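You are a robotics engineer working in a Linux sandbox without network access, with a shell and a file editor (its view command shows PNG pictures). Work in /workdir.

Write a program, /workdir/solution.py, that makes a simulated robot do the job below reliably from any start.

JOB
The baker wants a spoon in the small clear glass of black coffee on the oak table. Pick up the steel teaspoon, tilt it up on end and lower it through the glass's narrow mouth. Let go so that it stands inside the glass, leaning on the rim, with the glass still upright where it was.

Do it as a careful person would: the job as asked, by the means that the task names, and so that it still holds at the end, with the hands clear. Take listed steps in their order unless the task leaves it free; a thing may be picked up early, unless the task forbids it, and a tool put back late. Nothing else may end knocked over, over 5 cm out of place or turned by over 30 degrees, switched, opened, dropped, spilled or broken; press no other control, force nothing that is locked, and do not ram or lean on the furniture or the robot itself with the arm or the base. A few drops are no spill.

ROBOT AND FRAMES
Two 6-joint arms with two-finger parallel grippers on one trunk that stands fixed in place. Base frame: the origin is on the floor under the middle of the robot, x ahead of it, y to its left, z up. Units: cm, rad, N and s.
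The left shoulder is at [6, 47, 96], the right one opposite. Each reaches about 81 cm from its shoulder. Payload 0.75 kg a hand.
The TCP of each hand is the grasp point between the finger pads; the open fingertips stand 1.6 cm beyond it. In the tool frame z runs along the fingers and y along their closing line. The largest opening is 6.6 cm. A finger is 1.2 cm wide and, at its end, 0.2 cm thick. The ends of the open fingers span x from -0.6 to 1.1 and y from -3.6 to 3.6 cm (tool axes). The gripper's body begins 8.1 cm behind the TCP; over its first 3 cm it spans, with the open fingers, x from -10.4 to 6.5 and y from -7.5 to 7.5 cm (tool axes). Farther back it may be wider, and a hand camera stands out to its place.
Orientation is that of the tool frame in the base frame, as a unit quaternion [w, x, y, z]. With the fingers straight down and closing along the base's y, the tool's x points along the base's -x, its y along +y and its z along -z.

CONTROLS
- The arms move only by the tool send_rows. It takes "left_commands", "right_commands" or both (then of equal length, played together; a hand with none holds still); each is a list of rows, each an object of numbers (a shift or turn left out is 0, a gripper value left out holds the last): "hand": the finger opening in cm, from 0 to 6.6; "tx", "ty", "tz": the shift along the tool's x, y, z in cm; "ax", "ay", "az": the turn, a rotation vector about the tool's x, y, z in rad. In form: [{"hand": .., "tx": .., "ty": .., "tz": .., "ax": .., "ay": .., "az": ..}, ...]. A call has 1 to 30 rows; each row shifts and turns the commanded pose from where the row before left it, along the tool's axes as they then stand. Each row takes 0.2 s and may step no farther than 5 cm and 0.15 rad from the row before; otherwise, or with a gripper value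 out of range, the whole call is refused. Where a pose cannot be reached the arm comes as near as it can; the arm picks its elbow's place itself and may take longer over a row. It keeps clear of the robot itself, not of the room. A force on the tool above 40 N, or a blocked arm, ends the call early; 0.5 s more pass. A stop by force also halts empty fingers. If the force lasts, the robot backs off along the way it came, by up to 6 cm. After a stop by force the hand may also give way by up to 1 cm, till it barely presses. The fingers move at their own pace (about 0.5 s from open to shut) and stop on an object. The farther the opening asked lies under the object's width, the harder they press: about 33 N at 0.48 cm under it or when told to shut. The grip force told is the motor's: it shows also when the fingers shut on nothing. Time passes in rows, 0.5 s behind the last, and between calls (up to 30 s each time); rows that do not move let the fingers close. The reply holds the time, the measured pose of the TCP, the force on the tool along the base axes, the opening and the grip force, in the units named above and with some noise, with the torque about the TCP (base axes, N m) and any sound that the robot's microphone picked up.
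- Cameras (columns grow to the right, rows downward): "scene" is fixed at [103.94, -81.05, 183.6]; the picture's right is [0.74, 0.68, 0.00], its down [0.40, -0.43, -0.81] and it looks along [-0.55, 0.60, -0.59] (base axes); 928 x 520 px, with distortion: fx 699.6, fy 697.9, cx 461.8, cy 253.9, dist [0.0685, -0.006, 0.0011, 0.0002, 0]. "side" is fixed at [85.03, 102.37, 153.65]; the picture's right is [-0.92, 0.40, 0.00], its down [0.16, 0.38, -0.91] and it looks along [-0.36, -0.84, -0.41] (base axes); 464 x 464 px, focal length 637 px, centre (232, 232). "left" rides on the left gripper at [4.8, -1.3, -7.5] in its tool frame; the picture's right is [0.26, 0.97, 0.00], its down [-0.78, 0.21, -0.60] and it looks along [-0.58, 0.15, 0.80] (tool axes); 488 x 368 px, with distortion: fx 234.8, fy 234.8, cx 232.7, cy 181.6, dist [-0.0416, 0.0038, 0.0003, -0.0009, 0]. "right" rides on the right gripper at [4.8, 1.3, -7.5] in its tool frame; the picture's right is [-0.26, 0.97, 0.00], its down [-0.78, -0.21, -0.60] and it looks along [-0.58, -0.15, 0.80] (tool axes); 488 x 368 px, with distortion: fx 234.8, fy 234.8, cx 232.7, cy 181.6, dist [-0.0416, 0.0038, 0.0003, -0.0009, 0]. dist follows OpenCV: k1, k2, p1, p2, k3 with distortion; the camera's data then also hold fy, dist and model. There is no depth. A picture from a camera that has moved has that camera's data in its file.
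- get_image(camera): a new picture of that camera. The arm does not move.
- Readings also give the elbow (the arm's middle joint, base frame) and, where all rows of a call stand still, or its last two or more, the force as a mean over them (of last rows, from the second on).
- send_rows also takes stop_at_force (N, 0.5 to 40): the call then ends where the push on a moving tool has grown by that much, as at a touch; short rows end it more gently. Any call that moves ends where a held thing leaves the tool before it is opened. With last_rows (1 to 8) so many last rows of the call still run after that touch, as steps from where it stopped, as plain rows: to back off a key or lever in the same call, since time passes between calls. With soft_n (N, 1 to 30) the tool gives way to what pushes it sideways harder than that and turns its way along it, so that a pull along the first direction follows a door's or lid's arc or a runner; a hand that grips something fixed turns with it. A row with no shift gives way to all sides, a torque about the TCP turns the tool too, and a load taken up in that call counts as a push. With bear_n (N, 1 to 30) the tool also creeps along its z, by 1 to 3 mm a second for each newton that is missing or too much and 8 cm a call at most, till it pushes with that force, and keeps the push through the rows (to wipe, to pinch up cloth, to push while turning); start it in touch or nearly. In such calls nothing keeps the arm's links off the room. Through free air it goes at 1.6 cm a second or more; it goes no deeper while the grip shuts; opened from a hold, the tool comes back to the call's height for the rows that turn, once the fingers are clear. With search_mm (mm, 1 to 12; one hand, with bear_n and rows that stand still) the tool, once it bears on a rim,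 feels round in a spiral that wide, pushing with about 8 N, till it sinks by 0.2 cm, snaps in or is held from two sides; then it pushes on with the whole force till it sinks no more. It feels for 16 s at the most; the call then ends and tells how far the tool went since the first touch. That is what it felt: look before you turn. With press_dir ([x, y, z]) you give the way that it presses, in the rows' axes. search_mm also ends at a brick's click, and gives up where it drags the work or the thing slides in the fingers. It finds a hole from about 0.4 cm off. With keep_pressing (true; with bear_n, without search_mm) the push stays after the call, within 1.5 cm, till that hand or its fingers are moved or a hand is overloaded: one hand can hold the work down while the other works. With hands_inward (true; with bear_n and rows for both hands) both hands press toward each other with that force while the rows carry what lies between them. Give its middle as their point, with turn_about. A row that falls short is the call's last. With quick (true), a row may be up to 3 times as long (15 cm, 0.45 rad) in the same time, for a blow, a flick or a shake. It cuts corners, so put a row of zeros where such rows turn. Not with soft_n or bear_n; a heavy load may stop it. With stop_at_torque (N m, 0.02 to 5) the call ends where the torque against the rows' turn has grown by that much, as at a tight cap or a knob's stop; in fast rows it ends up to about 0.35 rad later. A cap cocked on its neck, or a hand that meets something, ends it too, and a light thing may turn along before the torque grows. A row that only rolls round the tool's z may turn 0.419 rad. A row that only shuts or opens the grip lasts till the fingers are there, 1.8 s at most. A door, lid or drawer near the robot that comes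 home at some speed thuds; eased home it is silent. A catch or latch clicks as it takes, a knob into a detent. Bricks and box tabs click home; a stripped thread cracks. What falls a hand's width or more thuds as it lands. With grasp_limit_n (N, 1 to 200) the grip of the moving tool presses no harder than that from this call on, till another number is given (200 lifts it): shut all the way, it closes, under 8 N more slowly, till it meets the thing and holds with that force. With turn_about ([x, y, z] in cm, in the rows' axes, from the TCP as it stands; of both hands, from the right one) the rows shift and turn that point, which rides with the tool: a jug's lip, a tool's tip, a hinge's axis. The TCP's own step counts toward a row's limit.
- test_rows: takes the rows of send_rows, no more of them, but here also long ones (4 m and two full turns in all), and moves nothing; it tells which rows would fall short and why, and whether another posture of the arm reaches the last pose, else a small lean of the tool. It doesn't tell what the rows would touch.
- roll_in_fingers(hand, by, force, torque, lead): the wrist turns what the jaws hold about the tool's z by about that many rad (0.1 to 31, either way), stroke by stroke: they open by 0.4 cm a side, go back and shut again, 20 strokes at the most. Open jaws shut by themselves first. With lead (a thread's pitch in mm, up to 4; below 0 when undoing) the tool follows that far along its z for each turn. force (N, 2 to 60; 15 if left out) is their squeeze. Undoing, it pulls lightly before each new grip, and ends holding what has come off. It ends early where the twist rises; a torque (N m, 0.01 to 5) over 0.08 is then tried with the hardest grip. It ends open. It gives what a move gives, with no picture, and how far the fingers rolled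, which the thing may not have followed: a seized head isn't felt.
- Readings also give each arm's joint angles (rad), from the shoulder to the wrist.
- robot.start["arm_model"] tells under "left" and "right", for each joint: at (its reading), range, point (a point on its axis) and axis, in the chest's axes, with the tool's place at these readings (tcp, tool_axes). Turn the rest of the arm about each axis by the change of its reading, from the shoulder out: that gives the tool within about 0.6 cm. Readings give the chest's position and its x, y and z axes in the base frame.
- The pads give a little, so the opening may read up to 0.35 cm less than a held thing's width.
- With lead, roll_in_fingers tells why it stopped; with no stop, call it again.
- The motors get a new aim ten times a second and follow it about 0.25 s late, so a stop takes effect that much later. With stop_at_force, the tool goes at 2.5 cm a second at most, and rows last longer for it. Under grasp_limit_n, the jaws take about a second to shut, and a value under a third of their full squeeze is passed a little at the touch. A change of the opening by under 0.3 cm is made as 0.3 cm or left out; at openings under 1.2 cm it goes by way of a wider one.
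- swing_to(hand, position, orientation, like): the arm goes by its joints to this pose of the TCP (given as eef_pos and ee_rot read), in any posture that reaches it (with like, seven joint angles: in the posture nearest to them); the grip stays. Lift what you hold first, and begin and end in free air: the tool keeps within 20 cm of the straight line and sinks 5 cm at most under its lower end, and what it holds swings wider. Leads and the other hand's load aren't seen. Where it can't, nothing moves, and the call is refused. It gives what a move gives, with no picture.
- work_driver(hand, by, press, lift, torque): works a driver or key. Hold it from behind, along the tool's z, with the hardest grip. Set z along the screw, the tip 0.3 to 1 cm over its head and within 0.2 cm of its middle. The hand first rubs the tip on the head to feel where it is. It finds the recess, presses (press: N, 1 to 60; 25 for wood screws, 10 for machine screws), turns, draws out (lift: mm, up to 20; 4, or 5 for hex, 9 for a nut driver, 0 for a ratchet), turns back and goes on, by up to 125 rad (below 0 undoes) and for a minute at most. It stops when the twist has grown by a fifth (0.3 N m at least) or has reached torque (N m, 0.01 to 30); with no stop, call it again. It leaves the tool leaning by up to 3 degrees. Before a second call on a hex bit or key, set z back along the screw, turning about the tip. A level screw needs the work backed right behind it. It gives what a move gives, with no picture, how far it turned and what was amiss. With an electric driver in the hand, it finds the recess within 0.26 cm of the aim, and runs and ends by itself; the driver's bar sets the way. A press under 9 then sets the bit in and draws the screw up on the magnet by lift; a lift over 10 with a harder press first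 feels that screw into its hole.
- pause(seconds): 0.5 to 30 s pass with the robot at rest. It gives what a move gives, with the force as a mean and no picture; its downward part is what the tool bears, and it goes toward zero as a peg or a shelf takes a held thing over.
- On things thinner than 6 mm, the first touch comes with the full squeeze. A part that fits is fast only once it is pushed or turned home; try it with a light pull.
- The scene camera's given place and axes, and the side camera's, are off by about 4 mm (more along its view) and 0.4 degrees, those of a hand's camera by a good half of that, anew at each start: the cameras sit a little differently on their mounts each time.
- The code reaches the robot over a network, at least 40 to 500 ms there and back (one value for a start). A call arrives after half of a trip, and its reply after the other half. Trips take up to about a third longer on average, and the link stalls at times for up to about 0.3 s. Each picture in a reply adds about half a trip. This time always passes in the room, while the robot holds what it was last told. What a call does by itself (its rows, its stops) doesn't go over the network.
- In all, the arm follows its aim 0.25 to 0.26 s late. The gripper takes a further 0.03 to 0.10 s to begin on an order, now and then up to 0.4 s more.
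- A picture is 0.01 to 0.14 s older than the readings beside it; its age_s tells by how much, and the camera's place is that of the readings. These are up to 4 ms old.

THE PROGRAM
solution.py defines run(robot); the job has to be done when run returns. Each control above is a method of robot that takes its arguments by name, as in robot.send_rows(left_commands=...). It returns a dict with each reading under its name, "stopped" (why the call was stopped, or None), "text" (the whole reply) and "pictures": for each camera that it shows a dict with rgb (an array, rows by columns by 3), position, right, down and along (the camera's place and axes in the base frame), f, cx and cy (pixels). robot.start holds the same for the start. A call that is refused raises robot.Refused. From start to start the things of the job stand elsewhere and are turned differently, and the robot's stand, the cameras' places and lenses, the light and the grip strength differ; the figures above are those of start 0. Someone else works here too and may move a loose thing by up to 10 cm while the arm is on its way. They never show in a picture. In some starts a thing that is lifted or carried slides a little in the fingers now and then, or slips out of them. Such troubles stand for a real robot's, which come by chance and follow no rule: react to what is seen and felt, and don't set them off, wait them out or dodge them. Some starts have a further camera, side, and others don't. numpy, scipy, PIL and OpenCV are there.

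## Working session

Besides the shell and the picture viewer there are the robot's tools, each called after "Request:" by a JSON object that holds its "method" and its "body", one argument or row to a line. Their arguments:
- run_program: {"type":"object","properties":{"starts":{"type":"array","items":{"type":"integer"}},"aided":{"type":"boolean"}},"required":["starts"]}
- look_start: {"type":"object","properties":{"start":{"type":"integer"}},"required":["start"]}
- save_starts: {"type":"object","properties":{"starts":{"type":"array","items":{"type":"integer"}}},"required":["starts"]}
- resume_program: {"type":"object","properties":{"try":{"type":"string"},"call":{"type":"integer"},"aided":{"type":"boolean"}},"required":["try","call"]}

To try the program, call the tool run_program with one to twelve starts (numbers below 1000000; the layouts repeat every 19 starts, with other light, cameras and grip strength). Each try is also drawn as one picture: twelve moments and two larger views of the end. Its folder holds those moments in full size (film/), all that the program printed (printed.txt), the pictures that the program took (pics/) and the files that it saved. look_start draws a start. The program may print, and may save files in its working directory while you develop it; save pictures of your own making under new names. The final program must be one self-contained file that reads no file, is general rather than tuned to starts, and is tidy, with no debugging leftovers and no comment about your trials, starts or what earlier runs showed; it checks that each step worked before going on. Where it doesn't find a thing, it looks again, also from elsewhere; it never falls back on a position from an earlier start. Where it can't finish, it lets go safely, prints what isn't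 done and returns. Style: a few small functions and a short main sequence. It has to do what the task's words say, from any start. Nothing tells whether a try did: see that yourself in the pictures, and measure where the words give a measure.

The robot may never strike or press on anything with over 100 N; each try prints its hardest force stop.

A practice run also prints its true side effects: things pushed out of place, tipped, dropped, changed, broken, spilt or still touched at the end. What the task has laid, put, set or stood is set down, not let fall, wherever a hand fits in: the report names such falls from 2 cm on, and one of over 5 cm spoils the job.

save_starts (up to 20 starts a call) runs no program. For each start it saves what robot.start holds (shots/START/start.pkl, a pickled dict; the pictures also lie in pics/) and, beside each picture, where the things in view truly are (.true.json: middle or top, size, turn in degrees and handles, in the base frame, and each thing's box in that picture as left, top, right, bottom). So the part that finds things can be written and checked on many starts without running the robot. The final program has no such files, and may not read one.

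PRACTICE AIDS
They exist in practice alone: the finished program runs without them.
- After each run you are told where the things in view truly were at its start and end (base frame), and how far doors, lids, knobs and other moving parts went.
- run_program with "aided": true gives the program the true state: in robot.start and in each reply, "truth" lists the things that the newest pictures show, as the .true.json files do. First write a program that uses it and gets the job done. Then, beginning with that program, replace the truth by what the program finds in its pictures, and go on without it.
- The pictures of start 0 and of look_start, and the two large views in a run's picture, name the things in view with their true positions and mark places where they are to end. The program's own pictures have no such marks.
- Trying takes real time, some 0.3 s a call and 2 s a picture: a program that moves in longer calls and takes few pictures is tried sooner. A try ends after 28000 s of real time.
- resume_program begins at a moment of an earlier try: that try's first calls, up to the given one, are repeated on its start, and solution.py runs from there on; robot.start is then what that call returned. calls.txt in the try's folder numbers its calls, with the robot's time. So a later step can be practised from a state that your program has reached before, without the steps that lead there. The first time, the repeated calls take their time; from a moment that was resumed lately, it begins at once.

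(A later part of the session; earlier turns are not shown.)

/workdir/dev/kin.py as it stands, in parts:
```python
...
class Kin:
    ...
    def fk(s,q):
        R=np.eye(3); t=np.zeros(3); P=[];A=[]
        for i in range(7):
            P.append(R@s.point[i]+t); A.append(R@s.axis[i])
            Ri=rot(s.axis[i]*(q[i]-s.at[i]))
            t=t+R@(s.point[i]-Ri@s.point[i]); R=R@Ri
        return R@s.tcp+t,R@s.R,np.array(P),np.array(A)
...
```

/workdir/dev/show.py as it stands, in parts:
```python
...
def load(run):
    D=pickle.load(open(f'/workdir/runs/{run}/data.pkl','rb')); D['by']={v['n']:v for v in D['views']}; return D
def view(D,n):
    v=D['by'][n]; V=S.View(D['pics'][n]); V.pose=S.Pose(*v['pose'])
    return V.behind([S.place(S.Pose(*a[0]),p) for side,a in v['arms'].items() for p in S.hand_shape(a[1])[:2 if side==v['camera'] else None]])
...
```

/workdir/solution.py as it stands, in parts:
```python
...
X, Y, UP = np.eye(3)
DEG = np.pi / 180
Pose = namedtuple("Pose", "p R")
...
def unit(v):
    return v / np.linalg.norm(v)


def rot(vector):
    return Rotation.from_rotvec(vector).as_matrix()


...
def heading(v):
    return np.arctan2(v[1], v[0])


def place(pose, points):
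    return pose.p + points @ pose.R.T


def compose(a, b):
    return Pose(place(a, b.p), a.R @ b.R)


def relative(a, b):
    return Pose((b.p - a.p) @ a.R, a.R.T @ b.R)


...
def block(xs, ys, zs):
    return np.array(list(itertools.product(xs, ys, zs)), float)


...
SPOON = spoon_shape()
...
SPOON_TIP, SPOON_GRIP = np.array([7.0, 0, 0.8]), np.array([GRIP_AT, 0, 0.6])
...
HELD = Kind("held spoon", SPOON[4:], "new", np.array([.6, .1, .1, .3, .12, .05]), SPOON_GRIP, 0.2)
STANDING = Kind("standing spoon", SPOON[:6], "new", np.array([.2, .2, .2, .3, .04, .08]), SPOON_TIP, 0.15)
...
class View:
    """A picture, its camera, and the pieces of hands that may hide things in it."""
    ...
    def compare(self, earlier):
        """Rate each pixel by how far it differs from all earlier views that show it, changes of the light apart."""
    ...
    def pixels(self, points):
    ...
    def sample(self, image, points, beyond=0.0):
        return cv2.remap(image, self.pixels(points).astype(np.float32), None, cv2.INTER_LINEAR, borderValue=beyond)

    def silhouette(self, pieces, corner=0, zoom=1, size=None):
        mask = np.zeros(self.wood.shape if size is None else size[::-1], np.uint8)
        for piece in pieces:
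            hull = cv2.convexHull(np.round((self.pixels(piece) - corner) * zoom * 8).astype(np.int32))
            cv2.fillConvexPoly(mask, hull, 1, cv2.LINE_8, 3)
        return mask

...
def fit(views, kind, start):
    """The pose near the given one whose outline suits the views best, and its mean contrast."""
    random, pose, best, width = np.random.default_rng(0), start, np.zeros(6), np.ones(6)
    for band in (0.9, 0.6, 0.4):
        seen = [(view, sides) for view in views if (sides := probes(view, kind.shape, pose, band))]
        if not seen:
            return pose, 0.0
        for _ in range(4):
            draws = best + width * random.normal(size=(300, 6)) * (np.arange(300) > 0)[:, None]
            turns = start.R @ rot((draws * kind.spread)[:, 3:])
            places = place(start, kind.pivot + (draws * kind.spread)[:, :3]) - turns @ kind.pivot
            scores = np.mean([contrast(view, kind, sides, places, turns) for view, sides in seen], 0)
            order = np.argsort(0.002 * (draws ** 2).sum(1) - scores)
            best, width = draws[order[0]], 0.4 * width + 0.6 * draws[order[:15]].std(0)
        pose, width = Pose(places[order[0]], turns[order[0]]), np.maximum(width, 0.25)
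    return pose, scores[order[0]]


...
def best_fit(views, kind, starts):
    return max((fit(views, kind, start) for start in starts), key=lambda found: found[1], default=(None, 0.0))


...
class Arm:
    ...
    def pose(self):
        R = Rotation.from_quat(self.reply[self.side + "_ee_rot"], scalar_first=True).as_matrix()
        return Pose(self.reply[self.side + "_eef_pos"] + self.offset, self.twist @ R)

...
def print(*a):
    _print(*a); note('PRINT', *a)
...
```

View /tmp/a.png

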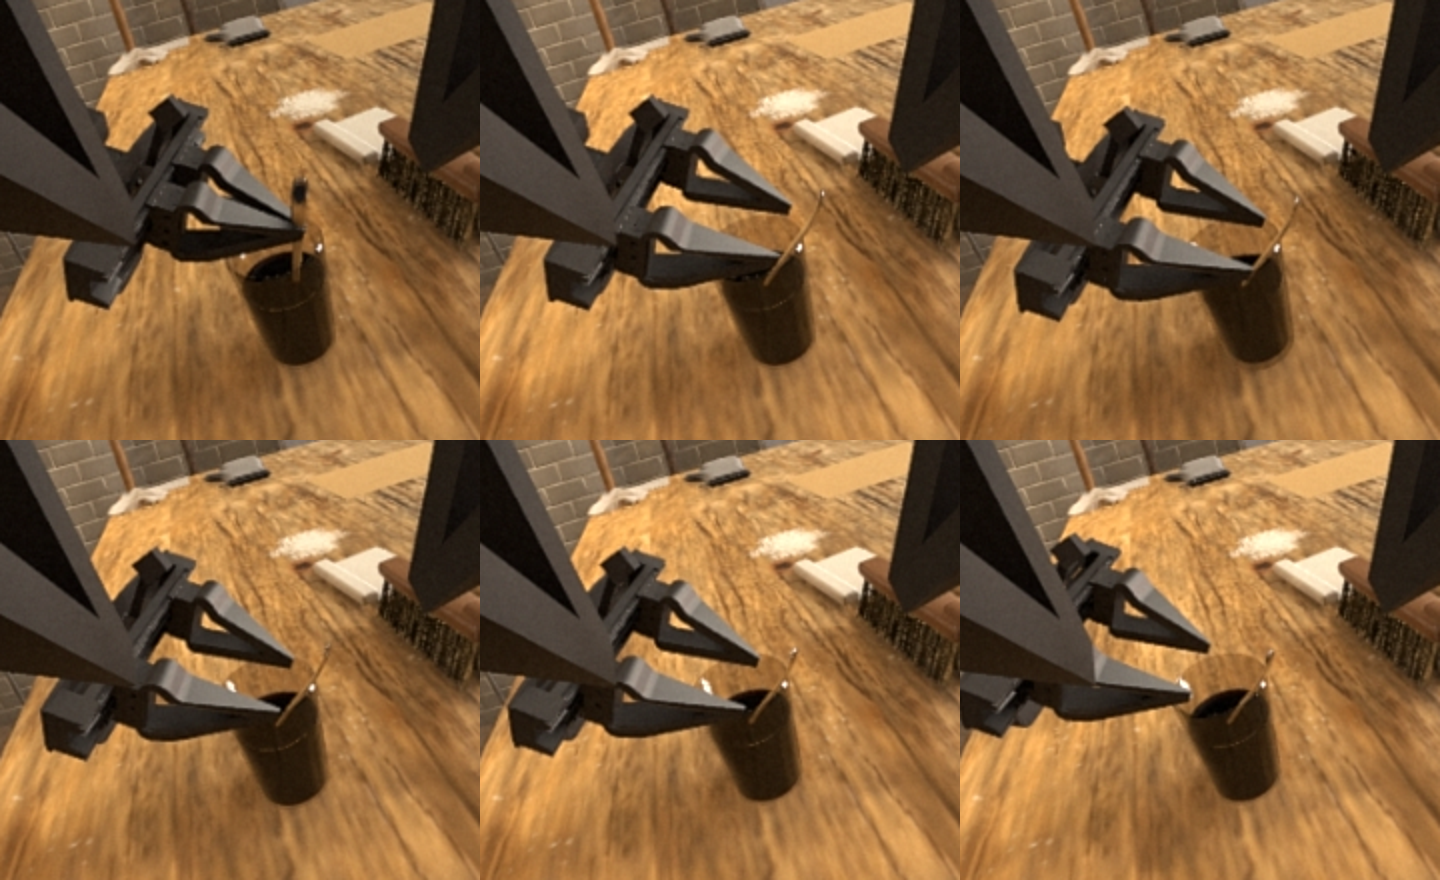

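```bash
cd /workdir; python - <<'EOF'
import json,numpy as np
for s in range(6):
    T={t['name']:t for t in json.load(open(f'shots/{s}/pics/000_scene.true.json'))['things']}['teaspoon']
    d=np.array(T['handles'][0])-T['centre']; y=np.radians(T['yaw']); print(d[0]*np.cos(y)+d[1]*np.sin(y),-d[0]*np.sin(y)+d[1]*np.cos(y),d[2])
EOF
cat > dev/t10.py <<'EOF'
import sys,types; sys.path[:0]=['/workdir','/workdir/dev']
from solution import *
import show
_g=block(np.arange(-20,90.1,1),np.arange(-180,180,2),(0,))*DEG
_R=Rotation.from_euler('YX',_g[:,:2]).as_matrix()
def true_pose(truth,glass):
    T=truth['teaspoon']; G=truth['coffee glass']; c=np.array(T['centre'])
    R=rot(T['yaw']*DEG*UP)@_R
    e=(((R@[-1.95,0,.25])-(np.array(T['handles'][0])-c))**2).sum(1)/.05**2+(np.arccos(R[:,2,2])/DEG-T['tilt'])**2/.6**2+(np.abs(R[:,2])@[14,2.9,1.4]-np.diff(T['foot_top_z'])[0])**2/.06**2
    R=R[e.argmin()]
    return Pose(c-R@[0,0,.7]+np.r_[glass[:2]-G['centre'][:2],0],R)
def true_tip(S_):
    P=true_pose(S_['truth'],S_['glass']); return place(P,SPOON_TIP),P.R[:,0]
def views_of(D,S_):
    V=[show.view(D,n) for n in S_['views']]
    for v,b in zip(V,zip(*S_['backdrops'])): v.compare([show.view(D,n) for n in b])
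    return V
if __name__=='__main__':
  for run in sys.argv[1:]:
    D=show.load(run)
    for k,S_ in enumerate(D['states']):
        if S_['was'] is None: continue
        P=true_pose(S_['truth'],S_['glass']); tip,ax=true_tip(S_); was,sp=Pose(*S_['was']),Pose(*S_['spoon'])
        raw=''
        if len(S_['views'])>2:
            n=S_['views'][2]; cam=View(D['pics'][n]).pose; c2=Pose(*D['by'][n]['pose']); w0=compose(cam,relative(c2,was))
            raw=('raw',place(w0,SPOON_GRIP)-place(P,SPOON_GRIP),'%.0f'%(np.arccos(w0.R[:,0]@ax)/DEG))
        print(run[4:],k,'h %.1f'%(tip[2]-98.5),*raw,'prior',place(was,SPOON_GRIP)-place(P,SPOON_GRIP),'%.0f'%(np.arccos(was.R[:,0]@ax)/DEG),'fit grip',place(sp,SPOON_GRIP)-place(P,SPOON_GRIP),'tip',place(sp,SPOON_TIP)-tip,'%.0f'%(np.arccos(sp.R[:,0]@ax)/DEG),'gap',S_['gap'])
EOF
python dev/t10.py $(cd runs; ls -d 010* 009*)
```

```text
-2.0248429040237506 -0.003348734785577956 0.0
-1.9308608177426048 0.04214857656393434 0.0
-1.9209034114452632 0.011405432826388506 0.0
-1.9313023323766705 0.008443989366501148 0.0
-1.877443153660564 -0.07216096433018915 0.0
-1.9795974391167084 0.03455400183151269 0.0
start1 0 h 2.0 raw [0.18 1.04 1.74] 7 prior [0.58 1.64 1.68] 4 fit grip [0.48 1.71 0.27] tip [ 0.34 -0.41  0.08] 11 gap 0.62
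start1 1 h 3.5 raw [0.16 0.98 1.63] 5 prior [0.6  1.59 1.6 ] 2 fit grip [0.41 1.84 0.41] tip [ 0.05 -0.18 -0.  ] 10 gap 0.62
start1 2 h 1.7 raw [0.16 0.96 1.43] 4 prior [0.59 1.55 1.37] 1 fit grip [0.58 1.64 0.42] tip [-0.09 -0.14  0.08] 9 gap 0.62
start14 0 h 3.1 raw [-1.14  0.13  0.37] 2 prior [0.07 0.08 0.3 ] 1 fit grip [ 0.12 -0.09  0.19] tip [-0.2  -0.24  0.2 ] 1 gap 0.66
start14 1 h 1.5 raw [-0.99 -0.08  0.27] 3 prior [ 0.21 -0.17  0.03] 1 fit grip [ 0.26 -0.14  0.14] tip [-0.03 -0.09  0.14] 1 gap 0.66
start3 0 h 3.4 raw [ 0.63  0.61 -0.77] 1 prior [-0.39  0.18 -0.13] 2 fit grip [-0.16 -0.14  0.1 ] tip [-0.01  0.07  0.08] 1 gap 0.67
start3 1 h 8.2 raw [-1.46  1.33  1.99] 81 prior [-2.32  1.32  2.57] 83 fit grip [-2.01  0.79  2.7 ] tip [ 5.32 -1.72 -6.68] 79 gap 0.67
start3 2 h 1.8 raw [ 0.6   0.66 -0.96] 1 prior [-0.34 -0.05 -0.13] 3 fit grip [-0.24 -0.12 -0.02] tip [-0.23 -0.18 -0.03] 1 gap 0.67
start3 3 h 8.3 raw [-1.58  1.11  1.83] 82 prior [-2.5   1.1   2.26] 84 fit grip [-2.19  0.53  2.7 ] tip [ 5.55 -1.26 -6.72] 80 gap 0.67
start3 4 h 1.9 raw [ 0.63  0.56 -0.94] 1 prior [-0.14 -0.21  0.01] 1 fit grip [-0.08 -0.24  0.14] tip [-0.09  0.1   0.19] 2 gap 0.67
start3 5 h 10.3 raw [-1.68  0.43  1.63] 81 prior [-2.7   0.96  2.69] 83 fit grip [-2.77  0.79  2.81] tip [ 5.6   0.07 -6.61] 80 gap 0.64
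start3 6 h 3.9 raw [ 0.4   0.77 -1.31] 4 prior [-0.56 -0.06 -0.47] 6 fit grip [-0.45 -0.18  0.17] tip [ 0.3  -0.49 -0.03] 5 gap 0.64
start3 7 h 10.0 raw [-1.48  1.05  1.26] 75 prior [-2.2   0.48  2.13] 77 fit grip [-1.9   0.41  2.91] tip [ 4.54 -1.75 -6.22] 72 gap 0.64
start3 8 h 7.9 raw [-1.5  1.1  1.2] 75 prior [-2.63  0.56  1.87] 78 fit grip [-2.24  0.33  2.67] tip [ 5.07 -1.33 -6.65] 77 gap 0.64
start4 0 h 3.4 raw [ 0.26 -1.38 -0.37] 1 prior [ 0.04 -0.26 -0.21] 0 fit grip [ 0.15 -0.36  0.04] tip [-0.16  0.06  0.05] 1 gap 0.64
start4 1 h 1.7 raw [-0.06 -1.34 -0.39] 2 prior [-0.06 -0.33 -0.01] 1 fit grip [-0.11 -0.37 -0.05] tip [-0.04  0.21 -0.05] 2 gap 0.64
start5 0 h 11.4 raw [-3.07  0.8   1.19] 81 prior [-2.52  0.74  1.46] 80 fit grip [-2.32  0.49  2.37] tip [ 6.09 -1.2  -7.15] 84 gap 0.58
start5 1 h 8.7 raw [-3.    0.93  1.07] 81 prior [-2.44  0.86  1.43] 81 fit grip [-2.09  0.7   2.67] tip [ 5.7  -2.1  -6.79] 82 gap 0.55
start7 0 h 3.2 raw [ 0.43  1.78 -0.81] 3 prior [ 0.03 -0.01  0.16] 1 fit grip [ 0.18 -0.23  0.12] tip [-0.12 -0.38  0.17] 2 gap 0.67
start7 1 h 3.4 raw [ 0.48  1.87 -0.93] 2 prior [0.03 0.07 0.14] 2 fit grip [ 0.25 -0.05  0.11] tip [ 0.01 -0.49  0.14] 3 gap 0.67
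start7 2 h 1.2 raw [ 0.45  2.12 -1.01] 3 prior [-0.01  0.19  0.06] 5 fit grip [-0.02  0.05 -0.54] tip [ 0.46 -0.21 -0.64] 4 gap 0.67
start7 3 h 8.9 raw [-1.77  2.37  1.83] 79 prior [-2.21  0.44  2.79] 82 fit grip [-1.98  0.44  2.9 ] tip [ 5.55 -1.55 -6.48] 79 gap 0.67
start9 0 h 3.9 raw [ 0.46 -0.35 -0.66] 2 prior [-0.75  0.27 -0.32] 1 fit grip [-0.46  0.01  0.08] tip [0.13 0.09 0.1 ] 4 gap 0.61
start9 1 h 1.7 raw [ 0.48 -0.33 -0.73] 2 prior [-0.57  0.16 -0.3 ] 0 fit grip [-0.32  0.    0.  ] tip [0.13 0.03 0.01] 3 gap 0.61
start0 0 h 3.8 raw [ 0.13 -0.32 -0.57] 9 prior [-0.11  0.27 -0.07] 5 fit grip [0.02 0.05 0.15] tip [ 0.21 -0.43 -0.  ] 3 gap 0.62
start0 1 h 3.4 raw [ 0.06 -0.55 -0.65] 7 prior [-0.29  0.09 -0.27] 2 fit grip [-0.09 -0.07  0.08] tip [ 0.14 -0.01  0.06] 1 gap 0.62
start0 2 h 2.5 raw [ 0.07 -0.46 -0.58] 8 prior [-0.08  0.18 -0.13] 2 fit grip [ 0.04 -0.02  0.15] tip [ 0.17 -0.05  0.13] 1 gap 0.62
start10 0 h 3.7 raw [0.05 1.11 2.04] 7 prior [-0.9   0.26  1.24] 3 fit grip [-0.68  0.19 -0.11] tip [ 0.23  0.13 -0.15] 5 gap 0.65
start10 1 h 3.9 raw [-0.08  0.87  1.69] 7 prior [-0.99  0.01  0.87] 3 fit grip [-0.7  -0.35  0.02] tip [ 0.52 -0.05 -0.13] 6 gap 0.65
start10 2 h 1.8 raw [0.01 0.95 1.71] 8 prior [-1.03 -0.81  0.35] 6 fit grip [-1.   -0.69  0.1 ] tip [ 0.53 -0.12 -0.02] 8 gap 0.65
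start10 3 h 1.5 raw [0.03 0.97 2.05] 8 prior [-1.09 -0.75  0.68] 6 fit grip [-1.02 -0.71 -0.02] tip [ 0.63  0.1  -0.12] 9 gap 0.65
start11 0 h 3.3 raw [ 0.57  0.63 -0.91] 2 prior [0.16 0.23 0.16] 1 fit grip [0.14 0.12 0.05] tip [ 0.12 -0.07  0.02] 1 gap 0.63
start11 1 h 1.7 raw [ 0.55  0.63 -1.05] 3 prior [ 0.16  0.22 -0.01] 1 fit grip [ 0.21  0.11 -0.04] tip [ 0.19  0.03 -0.05] 1 gap 0.63
start12 0 h 3.6 raw [ 0.91  0.28 -0.29] 7 prior [-0.14  0.05  0.29] 8 fit grip [-0.08 -0.16  0.24] tip [0.31 0.06 0.13] 3 gap 0.61
start12 1 h 3.1 raw [ 1.4   0.47 -0.31] 5 prior [0.31 0.37 0.27] 6 fit grip [0.36 0.02 0.17] tip [-0.61 -0.19  0.39] 5 gap 0.17
start12 2 h 10.0 raw [-1.16  0.57  2.36] 81 prior [-2.15  0.31  3.03] 82 fit grip [-2.11  0.03  2.84] tip [ 5.44 -0.3  -6.5 ] 76 gap 0.17
start12 3 h 8.3 raw [-1.08  0.51  2.28] 81 prior [-2.05  0.27  2.87] 81 fit grip [-2.1  -0.02  2.83] tip [ 5.38 -0.36 -6.49] 76 gap 0.17
start13 0 h 4.0 raw [ 0.97  1.61 -0.62] 7 prior [ 0.99  0.41 -0.55] 5 fit grip [ 0.7   0.42 -0.34] tip [-0.19  0.18 -0.14] 5 gap 0.65
start13 1 h 3.7 raw [ 0.92  1.52 -0.67] 8 prior [ 0.99  0.33 -0.58] 7 fit grip [ 0.8   0.4  -0.25] tip [ 0.11  0.3  -0.08] 4 gap 0.65
start13 2 h 3.5 raw [ 1.25  1.88 -0.62] 7 prior [ 1.28  0.67 -0.55] 6 fit grip [ 0.97  0.6  -0.06] tip [-0.46 -0.09  0.01] 7 gap 0.65
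start13 3 h 1.2 raw [ 1.16  2.   -0.33] 4 prior [ 1.23  0.75 -0.09] 3 fit grip [1.13 0.69 0.12] tip [-0.54 -0.44  0.22] 10 gap 0.65
start15 0 h 10.0 raw [-2.76  1.64  2.31] 81 prior [-2.7   0.34  2.46] 82 fit grip [-2.45  0.21  2.61] tip [ 5.76 -0.79 -6.86] 82 gap 0.66
start15 1 h 8.1 raw [-2.7   1.75  2.49] 81 prior [-2.62  0.39  2.69] 81 fit grip [-2.38  0.29  2.73] tip [ 5.83 -1.01 -6.75] 82 gap 0.66
start17 0 h 1.7 raw [1.13 1.19 1.05] 5 prior [0.5  0.48 1.67] 7 fit grip [0.62 0.35 0.31] tip [-0.21  0.4   0.44] 5 gap 0.16
start17 1 h 3.3 raw [0.54 1.26 1.01] 8 prior [-0.11  0.56  1.66] 9 fit grip [-0.13  0.46  0.31] tip [ 0.17 -0.04  0.21] 3 gap 0.16
start17 2 h 3.1 raw [0.72 1.   0.92] 7 prior [0.1  0.33 1.53] 9 fit grip [0.12 0.15 0.44] tip [ 0.1  -0.13  0.39] 4 gap 0.16
start17 3 h 1.2 raw [0.92 1.13 0.91] 7 prior [0.27 0.44 1.56] 9 fit grip [0.34 0.42 0.4 ] tip [ 0.03 -0.01  0.33] 3 gap 0.16
start18 0 h 3.5 raw [0.16 0.21 0.05] 10 prior [-0.41  0.4   0.34] 10 fit grip [-0.22  0.25  0.12] tip [ 0.46 -0.89 -0.25] 9 gap 0.65
start18 1 h 1.7 raw [0.26 0.22 0.04] 8 prior [-0.27  0.4   0.28] 8 fit grip [-0.11  0.23  0.22] tip [ 0.4  -0.8  -0.07] 7 gap 0.65
start2 0 h 3.5 raw [-1.19 -0.69  0.44] 4 prior [-0.28  0.22  0.13] 8 fit grip [-0.03  0.21  0.22] tip [-0.12  0.29  0.23] 0 gap 0.15
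start2 1 h 3.5 raw [-1.12 -0.79  0.37] 4 prior [-0.14  0.11 -0.03] 8 fit grip [0.12 0.15 0.14] tip [-0.08  0.35  0.16] 1 gap 0.15
start2 2 h 1.3 raw [-1.35 -0.86  0.39] 4 prior [-0.4   0.07  0.05] 8 fit grip [-0.09  0.14  0.11] tip [-0.16  0.37  0.14] 1 gap 0.15
start8 0 h 3.3 raw [ 1.96 -0.6  -0.17] 14 prior [0.5  0.03 0.2 ] 14 fit grip [ 0.51 -0.08  0.46] tip [-0.47 -0.1   0.26] 5 gap 0.62
start8 1 h 3.0 raw [ 1.67 -0.42 -0.19] 13 prior [0.22 0.22 0.19] 13 fit grip [0.3  0.21 0.37] tip [-0.28 -0.25  0.27] 5 gap 0.62
start8 2 h 1.2 raw [ 1.92 -0.21 -0.02] 16 prior [0.14 0.21 0.25] 14 fit grip [0.27 0.18 0.28] tip [-0.29 -0.5   0.08] 5 gap 0.62/workdir/dev/t10.py:9: RuntimeWarning: invalid value encountered in arccos
  e=(((R@[-1.95,0,.25])-(np.array(T['handles'][0])-c))**2).sum(1)/.05**2+(np.arccos(R[:,2,2])/DEG-T['tilt'])**2/.6**2+(np.abs(R[:,2])@[14,2.9,1.4]-np.diff(T['foot_top_z'])[0])**2/.06**2
```

```bash
cd /workdir; sed -i 's/\[-1.95,0,.25\]/[-1.96,0,0]/; s/np.arccos(R\[:,2,2\])/np.arccos(np.clip(R[:,2,2],-1,1))/; s/np.arange(-20,90.1,1)/np.arange(-20,89.9,1)/' dev/t10.py; python dev/t10.py $(cd runs; ls -d 010* 009*) | sed -E 's/ +/ /g; s/\[ /[/g; s/ \]/]/g'
```

```text
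start1 0 h 1.9 raw [0.27 0.9 1.71] 3 prior [0.67 1.5 1.65] 2 fit grip [0.57 1.57 0.23] tip [0.15 0. 0.17] 8 gap 0.62
start1 1 h 3.5 raw [0.14 0.89 1.6] 3 prior [0.57 1.5 1.57] 2 fit grip [0.39 1.75 0.38] tip [0.06 0.05 0.06] 8 gap 0.62
start1 2 h 1.7 raw [0.17 0.92 1.41] 3 prior [0.61 1.51 1.36] 1 fit grip [0.6 1.6 0.4] tip [-0.11 -0.02 0.12] 8 gap 0.62
start14 0 h 3.1 raw [-1.06 -0.03 0.37] 4 prior [0.15 -0.08 0.3] 3 fit grip [0.2 -0.25 0.19] tip [-0.26 0.06 0.19] 2 gap 0.66
start14 1 h 1.5 raw [-1.08 -0.03 0.27] 4 prior [0.11 -0.11 0.03] 2 fit grip [0.16 -0.09 0.14] tip [0.07 -0.07 0.14] 1 gap 0.66
start3 0 h 3.4 raw [0.68 0.6 -0.78] 1 prior [-0.34 0.17 -0.13] 1 fit grip [-0.11 -0.15 0.09] tip [-0.13 0.09 0.1] 1 gap 0.67
start3 1 h 1.4 raw [0.76 0.68 -0.67] 1 prior [-0.1 0.68 -0.09] 2 fit grip [0.21 0.14 0.04] tip [-0.37 -0.08 0.14] 4 gap 0.67
start3 2 h 1.7 raw [0.65 0.52 -0.99] 2 prior [-0.29 -0.19 -0.16] 0 fit grip [-0.19 -0.26 -0.05] tip [-0.44 0.1 0.04] 3 gap 0.67
start3 3 h 1.5 raw [0.74 0.67 -0.84] 1 prior [-0.18 0.66 -0.41] 2 fit grip [0.13 0.09 0.03] tip [-0.39 -0.12 0.12] 3 gap 0.67
start3 4 h 1.9 raw [0.67 0.53 -0.95] 2 prior [-0.1 -0.24 0.] 1 fit grip [-0.04 -0.27 0.13] tip [-0.18 0.17 0.21] 3 gap 0.67
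start3 5 h 3.5 raw [0.68 0.54 -1.04] 2 prior [-0.34 1.08 0.02] 2 fit grip [-0.41 0.9 0.15] tip [-0.44 -0.23 0.23] 7 gap 0.64
start3 6 h 3.7 raw [0.59 0.55 -1.4] 3 prior [-0.36 -0.28 -0.56] 1 fit grip [-0.26 -0.4 0.08] tip [-0.15 0.15 0.2] 4 gap 0.64
start3 7 h 3.3 raw [0.51 0.45 -1.35] 2 prior [-0.21 -0.12 -0.47] 0 fit grip [0.09 -0.19 0.3] tip [-0.58 -0.25 0.48] 5 gap 0.64
start3 8 h 1.2 raw [0.48 0.5 -1.41] 2 prior [-0.64 -0.04 -0.74] 1 fit grip [-0.25 -0.27 0.06] tip [-0.05 0.16 0.05] 2 gap 0.64
start4 0 h 3.4 raw [0.13 -1.48 -0.37] 2 prior [-0.08 -0.37 -0.21] 1 fit grip [0.02 -0.46 0.04] tip [0.03 0.19 0.05] 2 gap 0.64
start4 1 h 1.7 raw [0.08 -1.36 -0.39] 2 prior [0.08 -0.35 -0.02] 1 fit grip [0.03 -0.39 -0.05] tip [-0.18 0.23 -0.05] 2 gap 0.64
start5 0 h 4.5 raw [-0.67 0.27 -1.5] 5 prior [-0.12 0.22 -1.22] 5 fit grip [0.08 -0.03 -0.31] tip [-0.06 0.12 -0.29] 1 gap 0.58
start5 1 h 1.8 raw [-0.64 0.25 -1.61] 5 prior [-0.08 0.19 -1.25] 4 fit grip [0.27 0.02 -0.01] tip [-0.35 -0.36 0.07] 4 gap 0.55
start7 0 h 3.2 raw [0.48 1.77 -0.82] 3 prior [0.07 -0.03 0.15] 1 fit grip [0.23 -0.25 0.11] tip [-0.23 -0.33 0.19] 3 gap 0.67
start7 1 h 3.4 raw [0.53 1.86 -0.94] 3 prior [0.07 0.05 0.14] 1 fit grip [0.3 -0.07 0.11] tip [-0.11 -0.45 0.16] 3 gap 0.67
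start7 2 h 1.2 raw [0.56 1.96 -1.04] 3 prior [0.09 0.03 0.03] 1 fit grip [0.09 -0.1 -0.57] tip [0.08 0.05 -0.56] 1 gap 0.67
start7 3 h 2.1 raw [0.49 1.89 -0.82] 4 prior [0.05 -0.04 0.13] 1 fit grip [0.28 -0.04 0.25] tip [-0.25 -0.32 0.34] 4 gap 0.67
start9 0 h 3.9 raw [0.46 -0.39 -0.67] 2 prior [-0.75 0.22 -0.33] 1 fit grip [-0.46 -0.04 0.07] tip [0.12 0.21 0.12] 4 gap 0.61
start9 1 h 1.7 raw [0.48 -0.38 -0.74] 2 prior [-0.58 0.11 -0.31] 1 fit grip [-0.32 -0.05 -0.01] tip [0.13 0.15 0.03] 3 gap 0.61
start0 0 h 3.7 raw [0.12 -0.54 -0.62] 7 prior [-0.13 0.05 -0.12] 1 fit grip [0.01 -0.17 0.1] tip [0.05 0.02 0.13] 1 gap 0.62
start0 1 h 3.3 raw [0.15 -0.64 -0.68] 6 prior [-0.2 -0. -0.31] 1 fit grip [0. -0.16 0.05] tip [-0.08 0.25 0.14] 2 gap 0.62
start0 2 h 2.4 raw [0.26 -0.54 -0.62] 6 prior [0.11 0.1 -0.17] 2 fit grip [0.22 -0.1 0.11] tip [-0.18 0.27 0.23] 3 gap 0.62
start10 0 h 3.7 raw [-0. 0.94 2.02] 4 prior [-0.95 0.09 1.22] 3 fit grip [-0.73 0.03 -0.14] tip [0.18 0.48 -0.09] 4 gap 0.65
start10 1 h 3.8 raw [0.02 0.8 1.65] 4 prior [-0.89 -0.07 0.84] 3 fit grip [-0.6 -0.42 -0.02] tip [0.26 0.17 -0.04] 5 gap 0.65
start10 2 h 1.7 raw [0.19 0.83 1.65] 3 prior [-0.86 -0.92 0.29] 3 fit grip [-0.83 -0.81 0.04] tip [0.09 0.24 0.13] 7 gap 0.65
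start10 3 h 1.4 raw [0.18 0.89 2.01] 4 prior [-0.93 -0.83 0.64] 3 fit grip [-0.86 -0.8 -0.06] tip [0.22 0.32 -0.02] 7 gap 0.65
start11 0 h 3.2 raw [0.53 0.54 -0.93] 4 prior [0.12 0.13 0.15] 3 fit grip [0.1 0.02 0.03] tip [0.12 0.17 0.05] 1 gap 0.63
start11 1 h 1.6 raw [0.51 0.53 -1.07] 5 prior [0.13 0.13 -0.02] 3 fit grip [0.17 0.02 -0.05] tip [0.19 0.26 -0.02] 1 gap 0.63
start12 0 h 3.6 raw [1.03 0.33 -0.32] 4 prior [-0.02 0.09 0.26] 5 fit grip [0.05 -0.12 0.21] tip [-0.02 -0.05 0.21] 2 gap 0.61
start12 1 h 3.2 raw [1.32 0.4 -0.29] 7 prior [0.24 0.29 0.29] 8 fit grip [0.28 -0.05 0.19] tip [-0.41 -0.04 0.34] 3 gap 0.17
start12 2 h 3.2 raw [1.07 0.27 -0.29] 8 prior [0.07 0.01 0.39] 10 fit grip [0.12 -0.26 0.2] tip [-0.09 0.28 0.26] 2 gap 0.17
start12 3 h 1.6 raw [1. 0.23 -0.33] 10 prior [0.03 -0.01 0.26] 11 fit grip [-0.02 -0.3 0.22] tip [0.2 0.19 0.18] 1 gap 0.17
start13 0 h 4.0 raw [1.04 1.66 -0.63] 7 prior [1.07 0.46 -0.57] 5 fit grip [0.77 0.46 -0.36] tip [-0.4 0.06 -0.11] 7 gap 0.65
start13 1 h 3.6 raw [1.06 1.62 -0.7] 7 prior [1.13 0.43 -0.61] 5 fit grip [0.93 0.49 -0.29] tip [-0.28 0.07 0.] 8 gap 0.65
start13 2 h 3.5 raw [1.1 1.82 -0.62] 8 prior [1.13 0.62 -0.55] 7 fit grip [0.82 0.54 -0.06] tip [-0.32 0.03 0.02] 7 gap 0.65
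start13 3 h 1.1 raw [1.05 1.85 -0.34] 7 prior [1.12 0.6 -0.1] 6 fit grip [1.02 0.55 0.11] tip [-0.49 -0.08 0.25] 9 gap 0.65
start15 0 h 3.2 raw [-0.48 1.24 -0.34] 4 prior [-0.43 -0.06 -0.2] 0 fit grip [-0.17 -0.19 -0.05] tip [-0.08 0.23 -0.04] 3 gap 0.66
start15 1 h 1.3 raw [-0.45 1.26 -0.17] 4 prior [-0.36 -0.1 0.03] 1 fit grip [-0.13 -0.2 0.07] tip [0.03 0.23 0.07] 3 gap 0.66
start17 0 h 1.7 raw [0.99 1.17 1.06] 7 prior [0.36 0.46 1.69] 8 fit grip [0.48 0.33 0.32] tip [0.06 0.33 0.4] 3 gap 0.16
start17 1 h 3.3 raw [0.54 1.26 1.01] 8 prior [-0.11 0.56 1.66] 9 fit grip [-0.13 0.46 0.31] tip [0.17 -0.04 0.21] 3 gap 0.16
start17 2 h 3.2 raw [0.7 1.04 0.93] 7 prior [0.08 0.38 1.54] 9 fit grip [0.1 0.19 0.46] tip [0.14 -0.24 0.35] 4 gap 0.16
start17 3 h 1.2 raw [0.72 1.09 0.93] 7 prior [0.07 0.41 1.57] 9 fit grip [0.14 0.39 0.42] tip [0.25 -0.04 0.3] 4 gap 0.16
start18 0 h 3.2 raw [0.4 -0.15 -0.07] 1 prior [-0.17 0.04 0.22] 0 fit grip [0.03 -0.1 0.] tip [-0.06 0.11 0.05] 1 gap 0.65
start18 1 h 1.5 raw [0.47 -0.01 -0.04] 2 prior [-0.06 0.18 0.2] 1 fit grip [0.1 -0. 0.14] tip [-0. -0.12 0.13] 1 gap 0.65
start2 0 h 3.5 raw [-1.09 -0.6 0.46] 4 prior [-0.17 0.31 0.14] 9 fit grip [0.07 0.3 0.23] tip [-0.26 0.06 0.18] 2 gap 0.15
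start2 1 h 3.5 raw [-1.2 -0.67 0.38] 4 prior [-0.23 0.23 -0.02] 9 fit grip [0.03 0.28 0.15] tip [-0.02 0.08 0.12] 1 gap 0.15
start2 2 h 1.3 raw [-1.34 -0.69 0.41] 5 prior [-0.39 0.23 0.07] 10 fit grip [-0.08 0.3 0.13] tip [-0.21 -0. 0.08] 2 gap 0.15
start8 0 h 3.2 raw [1.75 -0.53 -0.21] 11 prior [0.3 0.1 0.17] 11 fit grip [0.31 -0.02 0.42] tip [-0.09 -0.04 0.35] 2 gap 0.62
start8 1 h 2.9 raw [1.74 -0.53 -0.21] 12 prior [0.29 0.11 0.17] 12 fit grip [0.37 0.1 0.35] tip [-0.32 0. 0.32] 3 gap 0.62
start8 2 h 1.0 raw [1.78 -0.47 -0.1] 12 prior [-0. -0.05 0.18] 10 fit grip [0.13 -0.08 0.21] tip [-0.03 0.25 0.27] 2 gap 0.62
```

```bash
cd /workdir; cat > dev/t12.py <<'EOF'
import sys,types,pickle,os; sys.path[:0]=['/workdir','/workdir/dev']
from solution import *
import show, t10, glob
def cases():
    out=[]
    for run in sorted(os.path.basename(p) for p in glob.glob('/workdir/runs/0*') if os.path.exists(p+'/data.pkl') and int(os.path.basename(p)[:3])>=9):
        D=show.load(run)
        for k,S_ in enumerate(D['states']):
            if S_['was'] is None or 'teaspoon' not in S_['truth']: continue
            V=t10.views_of(D,S_)[:2]
            for v in V: v.rgb=v.odd=v.dark=v.warmth=None
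            out.append((run,k,V,Pose(*S_['was']),t10.true_pose(S_['truth'],S_['glass'])))
    return out
if __name__=='__main__':
    C=cases()
    rolls = rot(np.arange(4)[:, None] * np.pi / 2 * unit(SPOON_TIP - SPOON_GRIP))
    for name,K in dict(now=HELD,
        a=HELD._replace(spread=np.array([.6,.35,.35,.3,.12,.12])),
        b=HELD._replace(spread=np.array([.6,.35,.35,.3,.12,.12]),shape=SPOON),
        c=HELD._replace(spread=np.array([.7,.5,.5,.3,.1,.1]),shape=SPOON),
        d=HELD._replace(spread=np.array([.7,.5,.5,.3,.1,.1])),
        e=HELD._replace(spread=np.array([.6,.3,.3,.3,.08,.08]),shape=SPOON[:3]+SPOON[4:]),).items():
        E=[]
        for run,k,V,was,P in C:
            sp,sc=best_fit(V,K,[compose(was, Pose(SPOON_GRIP - R @ SPOON_GRIP, R)) for R in rolls])
            t=place(sp,SPOON_TIP)-place(P,SPOON_TIP); g=place(sp,SPOON_GRIP)-place(P,SPOON_GRIP)
            E.append([np.hypot(*t[:2]),abs(t[2]),np.hypot(*g[:2]),np.arccos(min(sp.R[:,0]@P.R[:,0],1))/DEG,-sc])
        E=np.array(E); print(name,'mean',E.mean(0),'p90',np.percentile(E,90,axis=0),'max',E.max(0),[C[i][:2] for i in E.argmax(0)[:3]],flush=True)
EOF
time python dev/t12.py
```

```text
Traceback (most recent call last):
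  File "/workdir/dev/t12.py", line 28, in <module>
    E=np.array(E); print(name,'mean',E.mean(0),'p90',np.percentile(E,90,axis=0),'max',E.max(0),[C[i][:2] for i in E.argmax(0)[:3]],flush=True)
                   ~~~~~^^^^^^^^^^^^^^^^^^^^^^^^^^^^^^^^^^^^^^^^^^^^^^^^^^^^^^^^^^^^^^^^^^^^^^^^^^^^^^^^^^^^^^^^^^^^^^^^^^^^^^^^^^^^^^^^^^^^^^
TypeError: print() got an unexpected keyword argument 'flush'

real	0m43.048s
user	0m42.157s
sys	0m1.048s
```

```bash
cd /workdir; sed -i 's/,flush=True//' dev/t12.py; time python dev/t12.py
```

```text
now mean [ 0.27  0.17  0.47  3.44 -0.55] p90 [ 0.46  0.34  1.12  7.22 -0.42] max [ 0.63  0.56  1.79  9.28 -0.34] [('009_start3', 7), ('009_start7', 2), ('009_start1', 1)]
a mean [ 0.32  0.15  0.35  2.99 -0.56] p90 [ 0.58  0.27  0.59  5.9  -0.46] max [ 0.91  0.39  1.27  9.82 -0.41] [('009_start7', 3), ('009_start5', 0), ('010_start13', 3)]
b mean [ 0.32  0.15  0.31  2.55 -0.55] p90 [ 0.52  0.29  0.67  4.91 -0.47] max [ 0.86  0.38  0.94  6.43 -0.39] [('010_start10', 0), ('010_start12', 0), ('010_start10', 3)]
c mean [ 0.28  0.14  0.27  2.21 -0.55] p90 [ 0.44  0.31  0.52  4.09 -0.46] max [ 0.66  0.38  0.88  6.21 -0.4 ] [('010_start10', 0), ('009_start14', 1), ('010_start10', 2)]
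d mean [ 0.33  0.18  0.35  2.96 -0.56] p90 [ 0.58  0.33  0.63  5.51 -0.47] max [ 1.02  0.62  1.18  9.51 -0.39] [('009_start3', 6), ('009_start4', 0), ('010_start10', 2)]
e mean [ 0.35  0.13  0.31  2.24 -0.54] p90 [ 0.55  0.25  0.56  4.41 -0.44] max [ 0.85  0.4   1.09  5.95 -0.39] [('009_start1', 1), ('009_start3', 7), ('009_start1', 0)]
real	2m22.155s
user	2m21.289s
sys	0m0.950s
```

```bash
cd /workdir; cat > /tmp/t.py <<'EOF'
import sys; sys.path[:0]=['/workdir','/workdir/dev']
from solution import *
import solution as S, inspect, t12
C=t12.cases()
rolls = rot(np.arange(4)[:, None] * np.pi / 2 * unit(SPOON_TIP - SPOON_GRIP))
src=inspect.getsource(S.fit)
K=HELD._replace(spread=np.array([.7,.5,.5,.3,.1,.1]),shape=SPOON)
for name,(subs,re) in dict(it7=([('range(4)','range(7)')],0),refit=([],1),n300=([('pose, band)','pose, band, 300)')],0),
      both=([('pose, band)','pose, band, 300)'),('range(4)','range(7)')],0), band=([('(0.9, 0.6, 0.4)','(0.9, 0.6, 0.4, 0.3)')],0),
      prior=([('range(4)','range(7)'),('0.002','0.004')],0)).items():
    s=src
    for a,b in subs: assert a in s; s=s.replace(a,b)
    exec(s,S.__dict__)
    E=[]
    for run,k,V,was,P in C:
        sp,sc=best_fit(V,K,[compose(was, Pose(SPOON_GRIP - R @ SPOON_GRIP, R)) for R in rolls])
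        if re: sp,sc=S.fit(V,K._replace(spread=K.spread/2),sp)
        t=place(sp,SPOON_TIP)-place(P,SPOON_TIP); g=place(sp,SPOON_GRIP)-place(P,SPOON_GRIP)
        E.append([np.hypot(*t[:2]),abs(t[2]),np.hypot(*g[:2]),np.arccos(min(sp.R[:,0]@P.R[:,0],1))/DEG,-sc])
    E=np.array(E); print(name,'mean',E.mean(0),'p90',np.percentile(E,90,axis=0),'max',E.max(0))
EOF
time python /tmp/t.py
```

```text
it7 mean [ 0.32  0.14  0.28  2.34 -0.55] p90 [ 0.55  0.32  0.5   4.61 -0.48] max [ 1.19  0.55  0.95  6.9  -0.43]
refit mean [ 0.27  0.13  0.23  1.95 -0.55] p90 [ 0.43  0.32  0.39  3.4  -0.47] max [ 0.8   0.51  0.54  5.2  -0.4 ]
n300 mean [ 0.25  0.14  0.27  1.94 -0.55] p90 [ 0.41  0.26  0.47  3.19 -0.48] max [ 0.61  0.41  1.05  4.92 -0.39]
both mean [ 0.26  0.12  0.26  1.95 -0.55] p90 [ 0.4   0.29  0.48  3.46 -0.48] max [ 0.56  0.37  0.83  5.24 -0.4 ]
band mean [ 0.26  0.14  0.25  2.   -0.49] p90 [ 0.39  0.26  0.41  3.48 -0.42] max [ 0.67  0.62  0.66  5.27 -0.34]
prior mean [ 0.29  0.16  0.29  2.32 -0.56] p90 [ 0.48  0.32  0.55  4.27 -0.47] max [ 0.83  0.46  0.98  6.78 -0.4 ]
real	3m56.463s
user	3m54.785s
sys	0m1.358s
```

```bash
cd /workdir; cat > dev/t13.py <<'EOF'
import sys,types,pickle,os,glob; sys.path[:0]=['/workdir','/workdir/dev']
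from solution import *
import show, t10
from PIL import Image
tiles=[]
for run in sys.argv[1:]:
    D=show.load(run)
    for S_ in D['states']:
        if S_['was'] is not None: continue
        V=t10.views_of(D,S_); P=t10.true_pose(S_['truth'],S_['glass']); sp=Pose(*S_['spoon']); col=[]
        K=STANDING._replace(spread=STANDING.spread*0)
        print(run,'true hd %.0f fit hd %.0f'%(heading(P.R[:,0])/DEG,heading(sp.R[:,0])/DEG),'fit',np.array([fit([v],K,sp)[1] for v in V]),'from truth',np.array([fit([v],STANDING,P)[1] for v in V]),round(fit(V,STANDING,P)[1],2))
        for v in V:
            c0=S_['glass']+(0,0,8); z=11*np.linalg.norm(c0-v.pose.p)/v.f[0]; corner=v.pixels(c0)-np.array([70,90])/z
            M=np.array([[z,0,-corner[0]*z],[0,z,-corner[1]*z]]); w=lambda im: np.clip(cv2.warpAffine(im,M,(140,180),flags=cv2.INTER_CUBIC),0,255).astype(np.uint8)
            ims=[w(v.rgb),w(np.dstack([v.new*255]*3))]
            m=v.silhouette([place(sp,p) for p in STANDING.shape],corner,z,(140,180)); cv2.drawContours(ims[1],cv2.findContours(m,1,1)[0],-1,(255,0,0),1)
            col+=ims
        tiles.append(np.vstack(col))
Image.fromarray(np.hstack(tiles)).save('/tmp/a.png')
EOF
python dev/t13.py $(cd runs; ls -d 010*)
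```

```text
010_start0 true hd 100 fit hd 99 fit [0.27 0.31] from truth [0.4  0.37] 0.3
010_start10 true hd 156 fit hd 163 fit [0.27 0.56] from truth [0.4  0.62] 0.44
010_start11 true hd 107 fit hd 107 fit [0.45 0.31] from truth [0.47 0.3 ] 0.41
010_start12 true hd 143 fit hd 150 fit [0.45 0.53] from truth [0.53 0.6 ] 0.49
010_start13 true hd 135 fit hd 131 fit [0.38 0.41] from truth [0.39 0.43] 0.42
010_start15 true hd 169 fit hd 167 fit [0.42 0.51] from truth [0.55 0.55] 0.45
010_start17 true hd 99 fit hd 128 fit [0.25 0.12] from truth [0.29 0.24] 0.14
010_start18 true hd 113 fit hd 112 fit [0.26 0.39] from truth [0.49 0.4 ] 0.35
010_start2 true hd 79 fit hd 48 fit [0.07 0.47] from truth [0.49 0.38] 0.4
010_start8 true hd 88 fit hd 77 fit [0.29 0.2 ] from truth [0.38 0.43] 0.29
```

View /tmp/a.png

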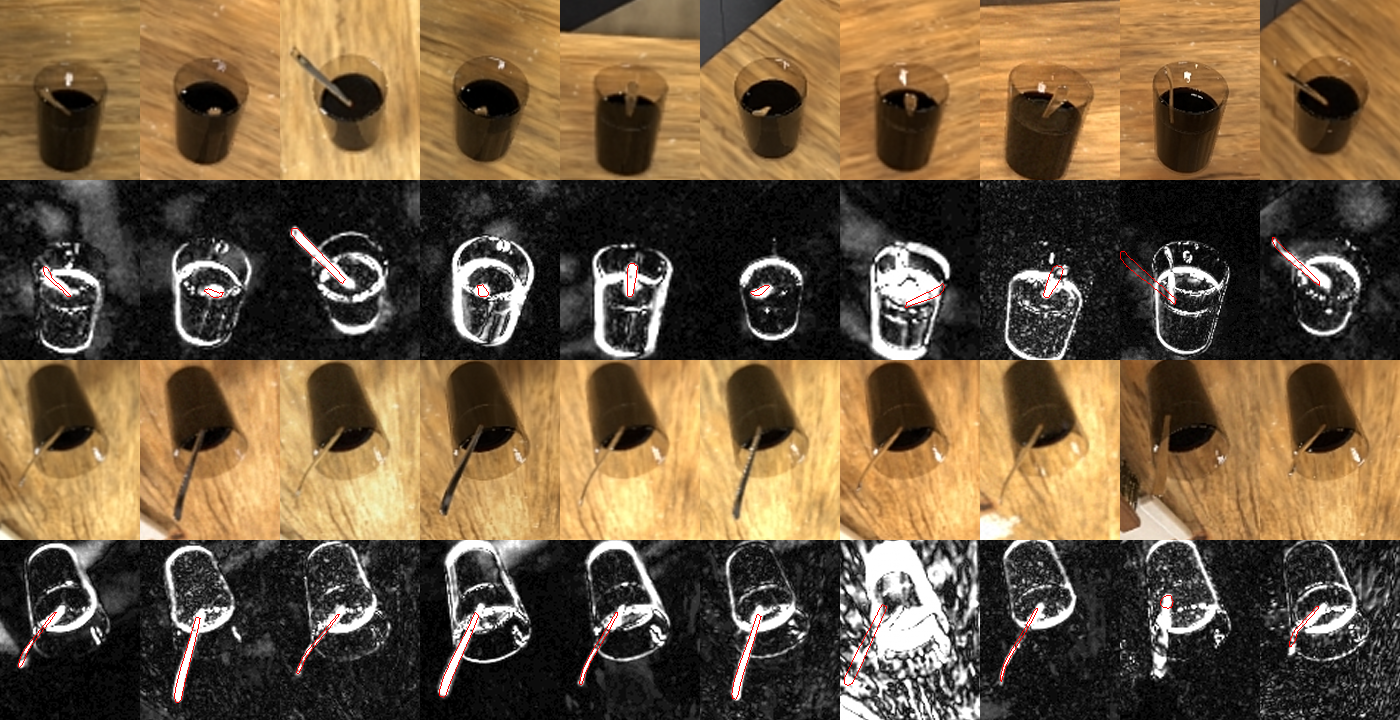

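```bash
cd /workdir; cat > dev/t14.py <<'EOF'
import sys,types,pickle,os,glob; sys.path[:0]=['/workdir','/workdir/dev']
from solution import *
import show
DISC=np.array([p for p in block(np.arange(-2.2,2.21,.1),np.arange(-2.2,2.21,.1),(5.5,)) if np.hypot(p[0],p[1])<2.2])
for run in sorted(os.path.basename(p) for p in glob.glob('/workdir/runs/0*') if os.path.exists(p+'/data.pkl') and int(os.path.basename(p)[:3])>=int(sys.argv[1])):
    D=show.load(run); out={}
    st=[S for S in D['states'] if S['was'] is None]
    first=[S for S in D['states'] if S['was'] is not None]
    if not st: continue
    row=''
    for tag,ns,g in (('empty',first[0]['backdrops'][0],first[0]['glass']),('full',st[-1]['views'],st[-1]['glass'])):
        row+=' '+tag
        for n in ns:
            v=show.view(D,n); l=np.log(v.sample(v.rgb[...,1].copy(),(g+DISC)[None])[0]+8); l-=np.median(l)
            row+=' | '+' '.join('%4.1f'%(100*np.mean(l>t)) for t in (.3,.5,.8))+' %.2f'%np.percentile(l,98)
    print(run[:3]+run[9:].ljust(3),row)
EOF
python dev/t14.py 9
```

```text
0091    empty | 47.3 40.2  6.1 0.99 |  1.3  0.3  0.1 0.23 full | 17.3 10.6  7.9 1.19 |  9.8  7.7  4.9 1.05
00914   empty |  7.3  5.5  2.7 0.90 |  1.5  0.7  0.3 0.29 full | 16.5 14.7 10.9 1.99 |  8.5  6.9  4.8 1.05
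0093    empty | 36.4 16.8  3.4 0.84 |  1.1  0.1  0.0 0.24 full | 32.6 18.4  8.6 1.57 | 10.3  9.4  7.3 1.40
0094    empty | 23.2  2.8  0.0 0.52 |  1.9  0.3  0.0 0.30 full | 31.3 10.7  4.7 1.07 | 10.8  8.9  5.5 1.03
0095    empty | 31.3 21.9  0.1 0.76 |  3.4  0.5  0.0 0.32 full | 40.6 29.1  6.9 1.25 |  9.2  7.3  4.0 0.92
0097    empty | 15.7 11.1  1.3 0.77 |  0.0  0.0  0.0 0.15 full | 25.7 18.0  7.3 1.12 | 10.3  7.7  4.6 1.05
0099    empty | 12.1  2.2  0.4 0.51 |  1.7  0.4  0.1 0.28 full | 11.0  7.6  4.9 1.10 |  8.1  6.4  3.6 0.90
0100    empty | 12.4  0.2  0.0 0.41 |  0.1  0.0  0.0 0.18 full | 15.5 10.2  7.0 1.24 |  9.4  7.3  3.7 0.98
01010   empty | 45.6 44.4 42.5 1.74 |  1.3  0.0  0.0 0.27 full | 47.5 45.7 41.6 2.17 |  8.3  6.0  1.5 0.76
01011   empty | 15.9 12.8  5.7 1.03 |  0.9  0.4  0.0 0.23 full | 25.2 21.0 12.9 1.51 |  9.5  7.6  4.6 1.10
01012   empty | 35.6 34.2 30.3 1.53 |  0.9  0.1  0.0 0.29 full | 40.3 39.3 36.3 2.35 | 10.4  8.7  3.4 0.87
01013   empty |  0.1  0.0  0.0 0.20 |  1.5  0.0  0.0 0.28 full | 14.5 12.2  2.2 0.80 |  9.5  7.5  4.4 1.02
01015   empty | 32.1 30.0 24.7 1.26 |  0.0  0.0  0.0 0.20 full | 37.9 35.4 31.9 2.14 |  9.6  7.4  3.2 0.96
01017   empty |  5.5  1.2  0.1 0.42 |  0.3  0.1  0.0 0.22 full | 19.8 16.1 12.3 1.20 |  8.6  7.5  4.5 1.15
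01018   empty |  1.5  0.0  0.0 0.27 |  1.3  0.0  0.0 0.24 full | 12.2  9.2  2.2 0.84 | 11.0  7.8  2.8 0.82
0102    empty | 23.9 10.9  1.3 0.74 |  2.2  0.9  0.1 0.31 full | 25.4 16.8  8.7 1.48 | 15.0 11.2  4.1 0.90
0108    empty | 20.8 18.3 12.0 1.24 |  3.9  0.2  0.0 0.34 full | 31.3 27.5 20.7 1.89 |  9.6  6.7  2.8 0.97
```

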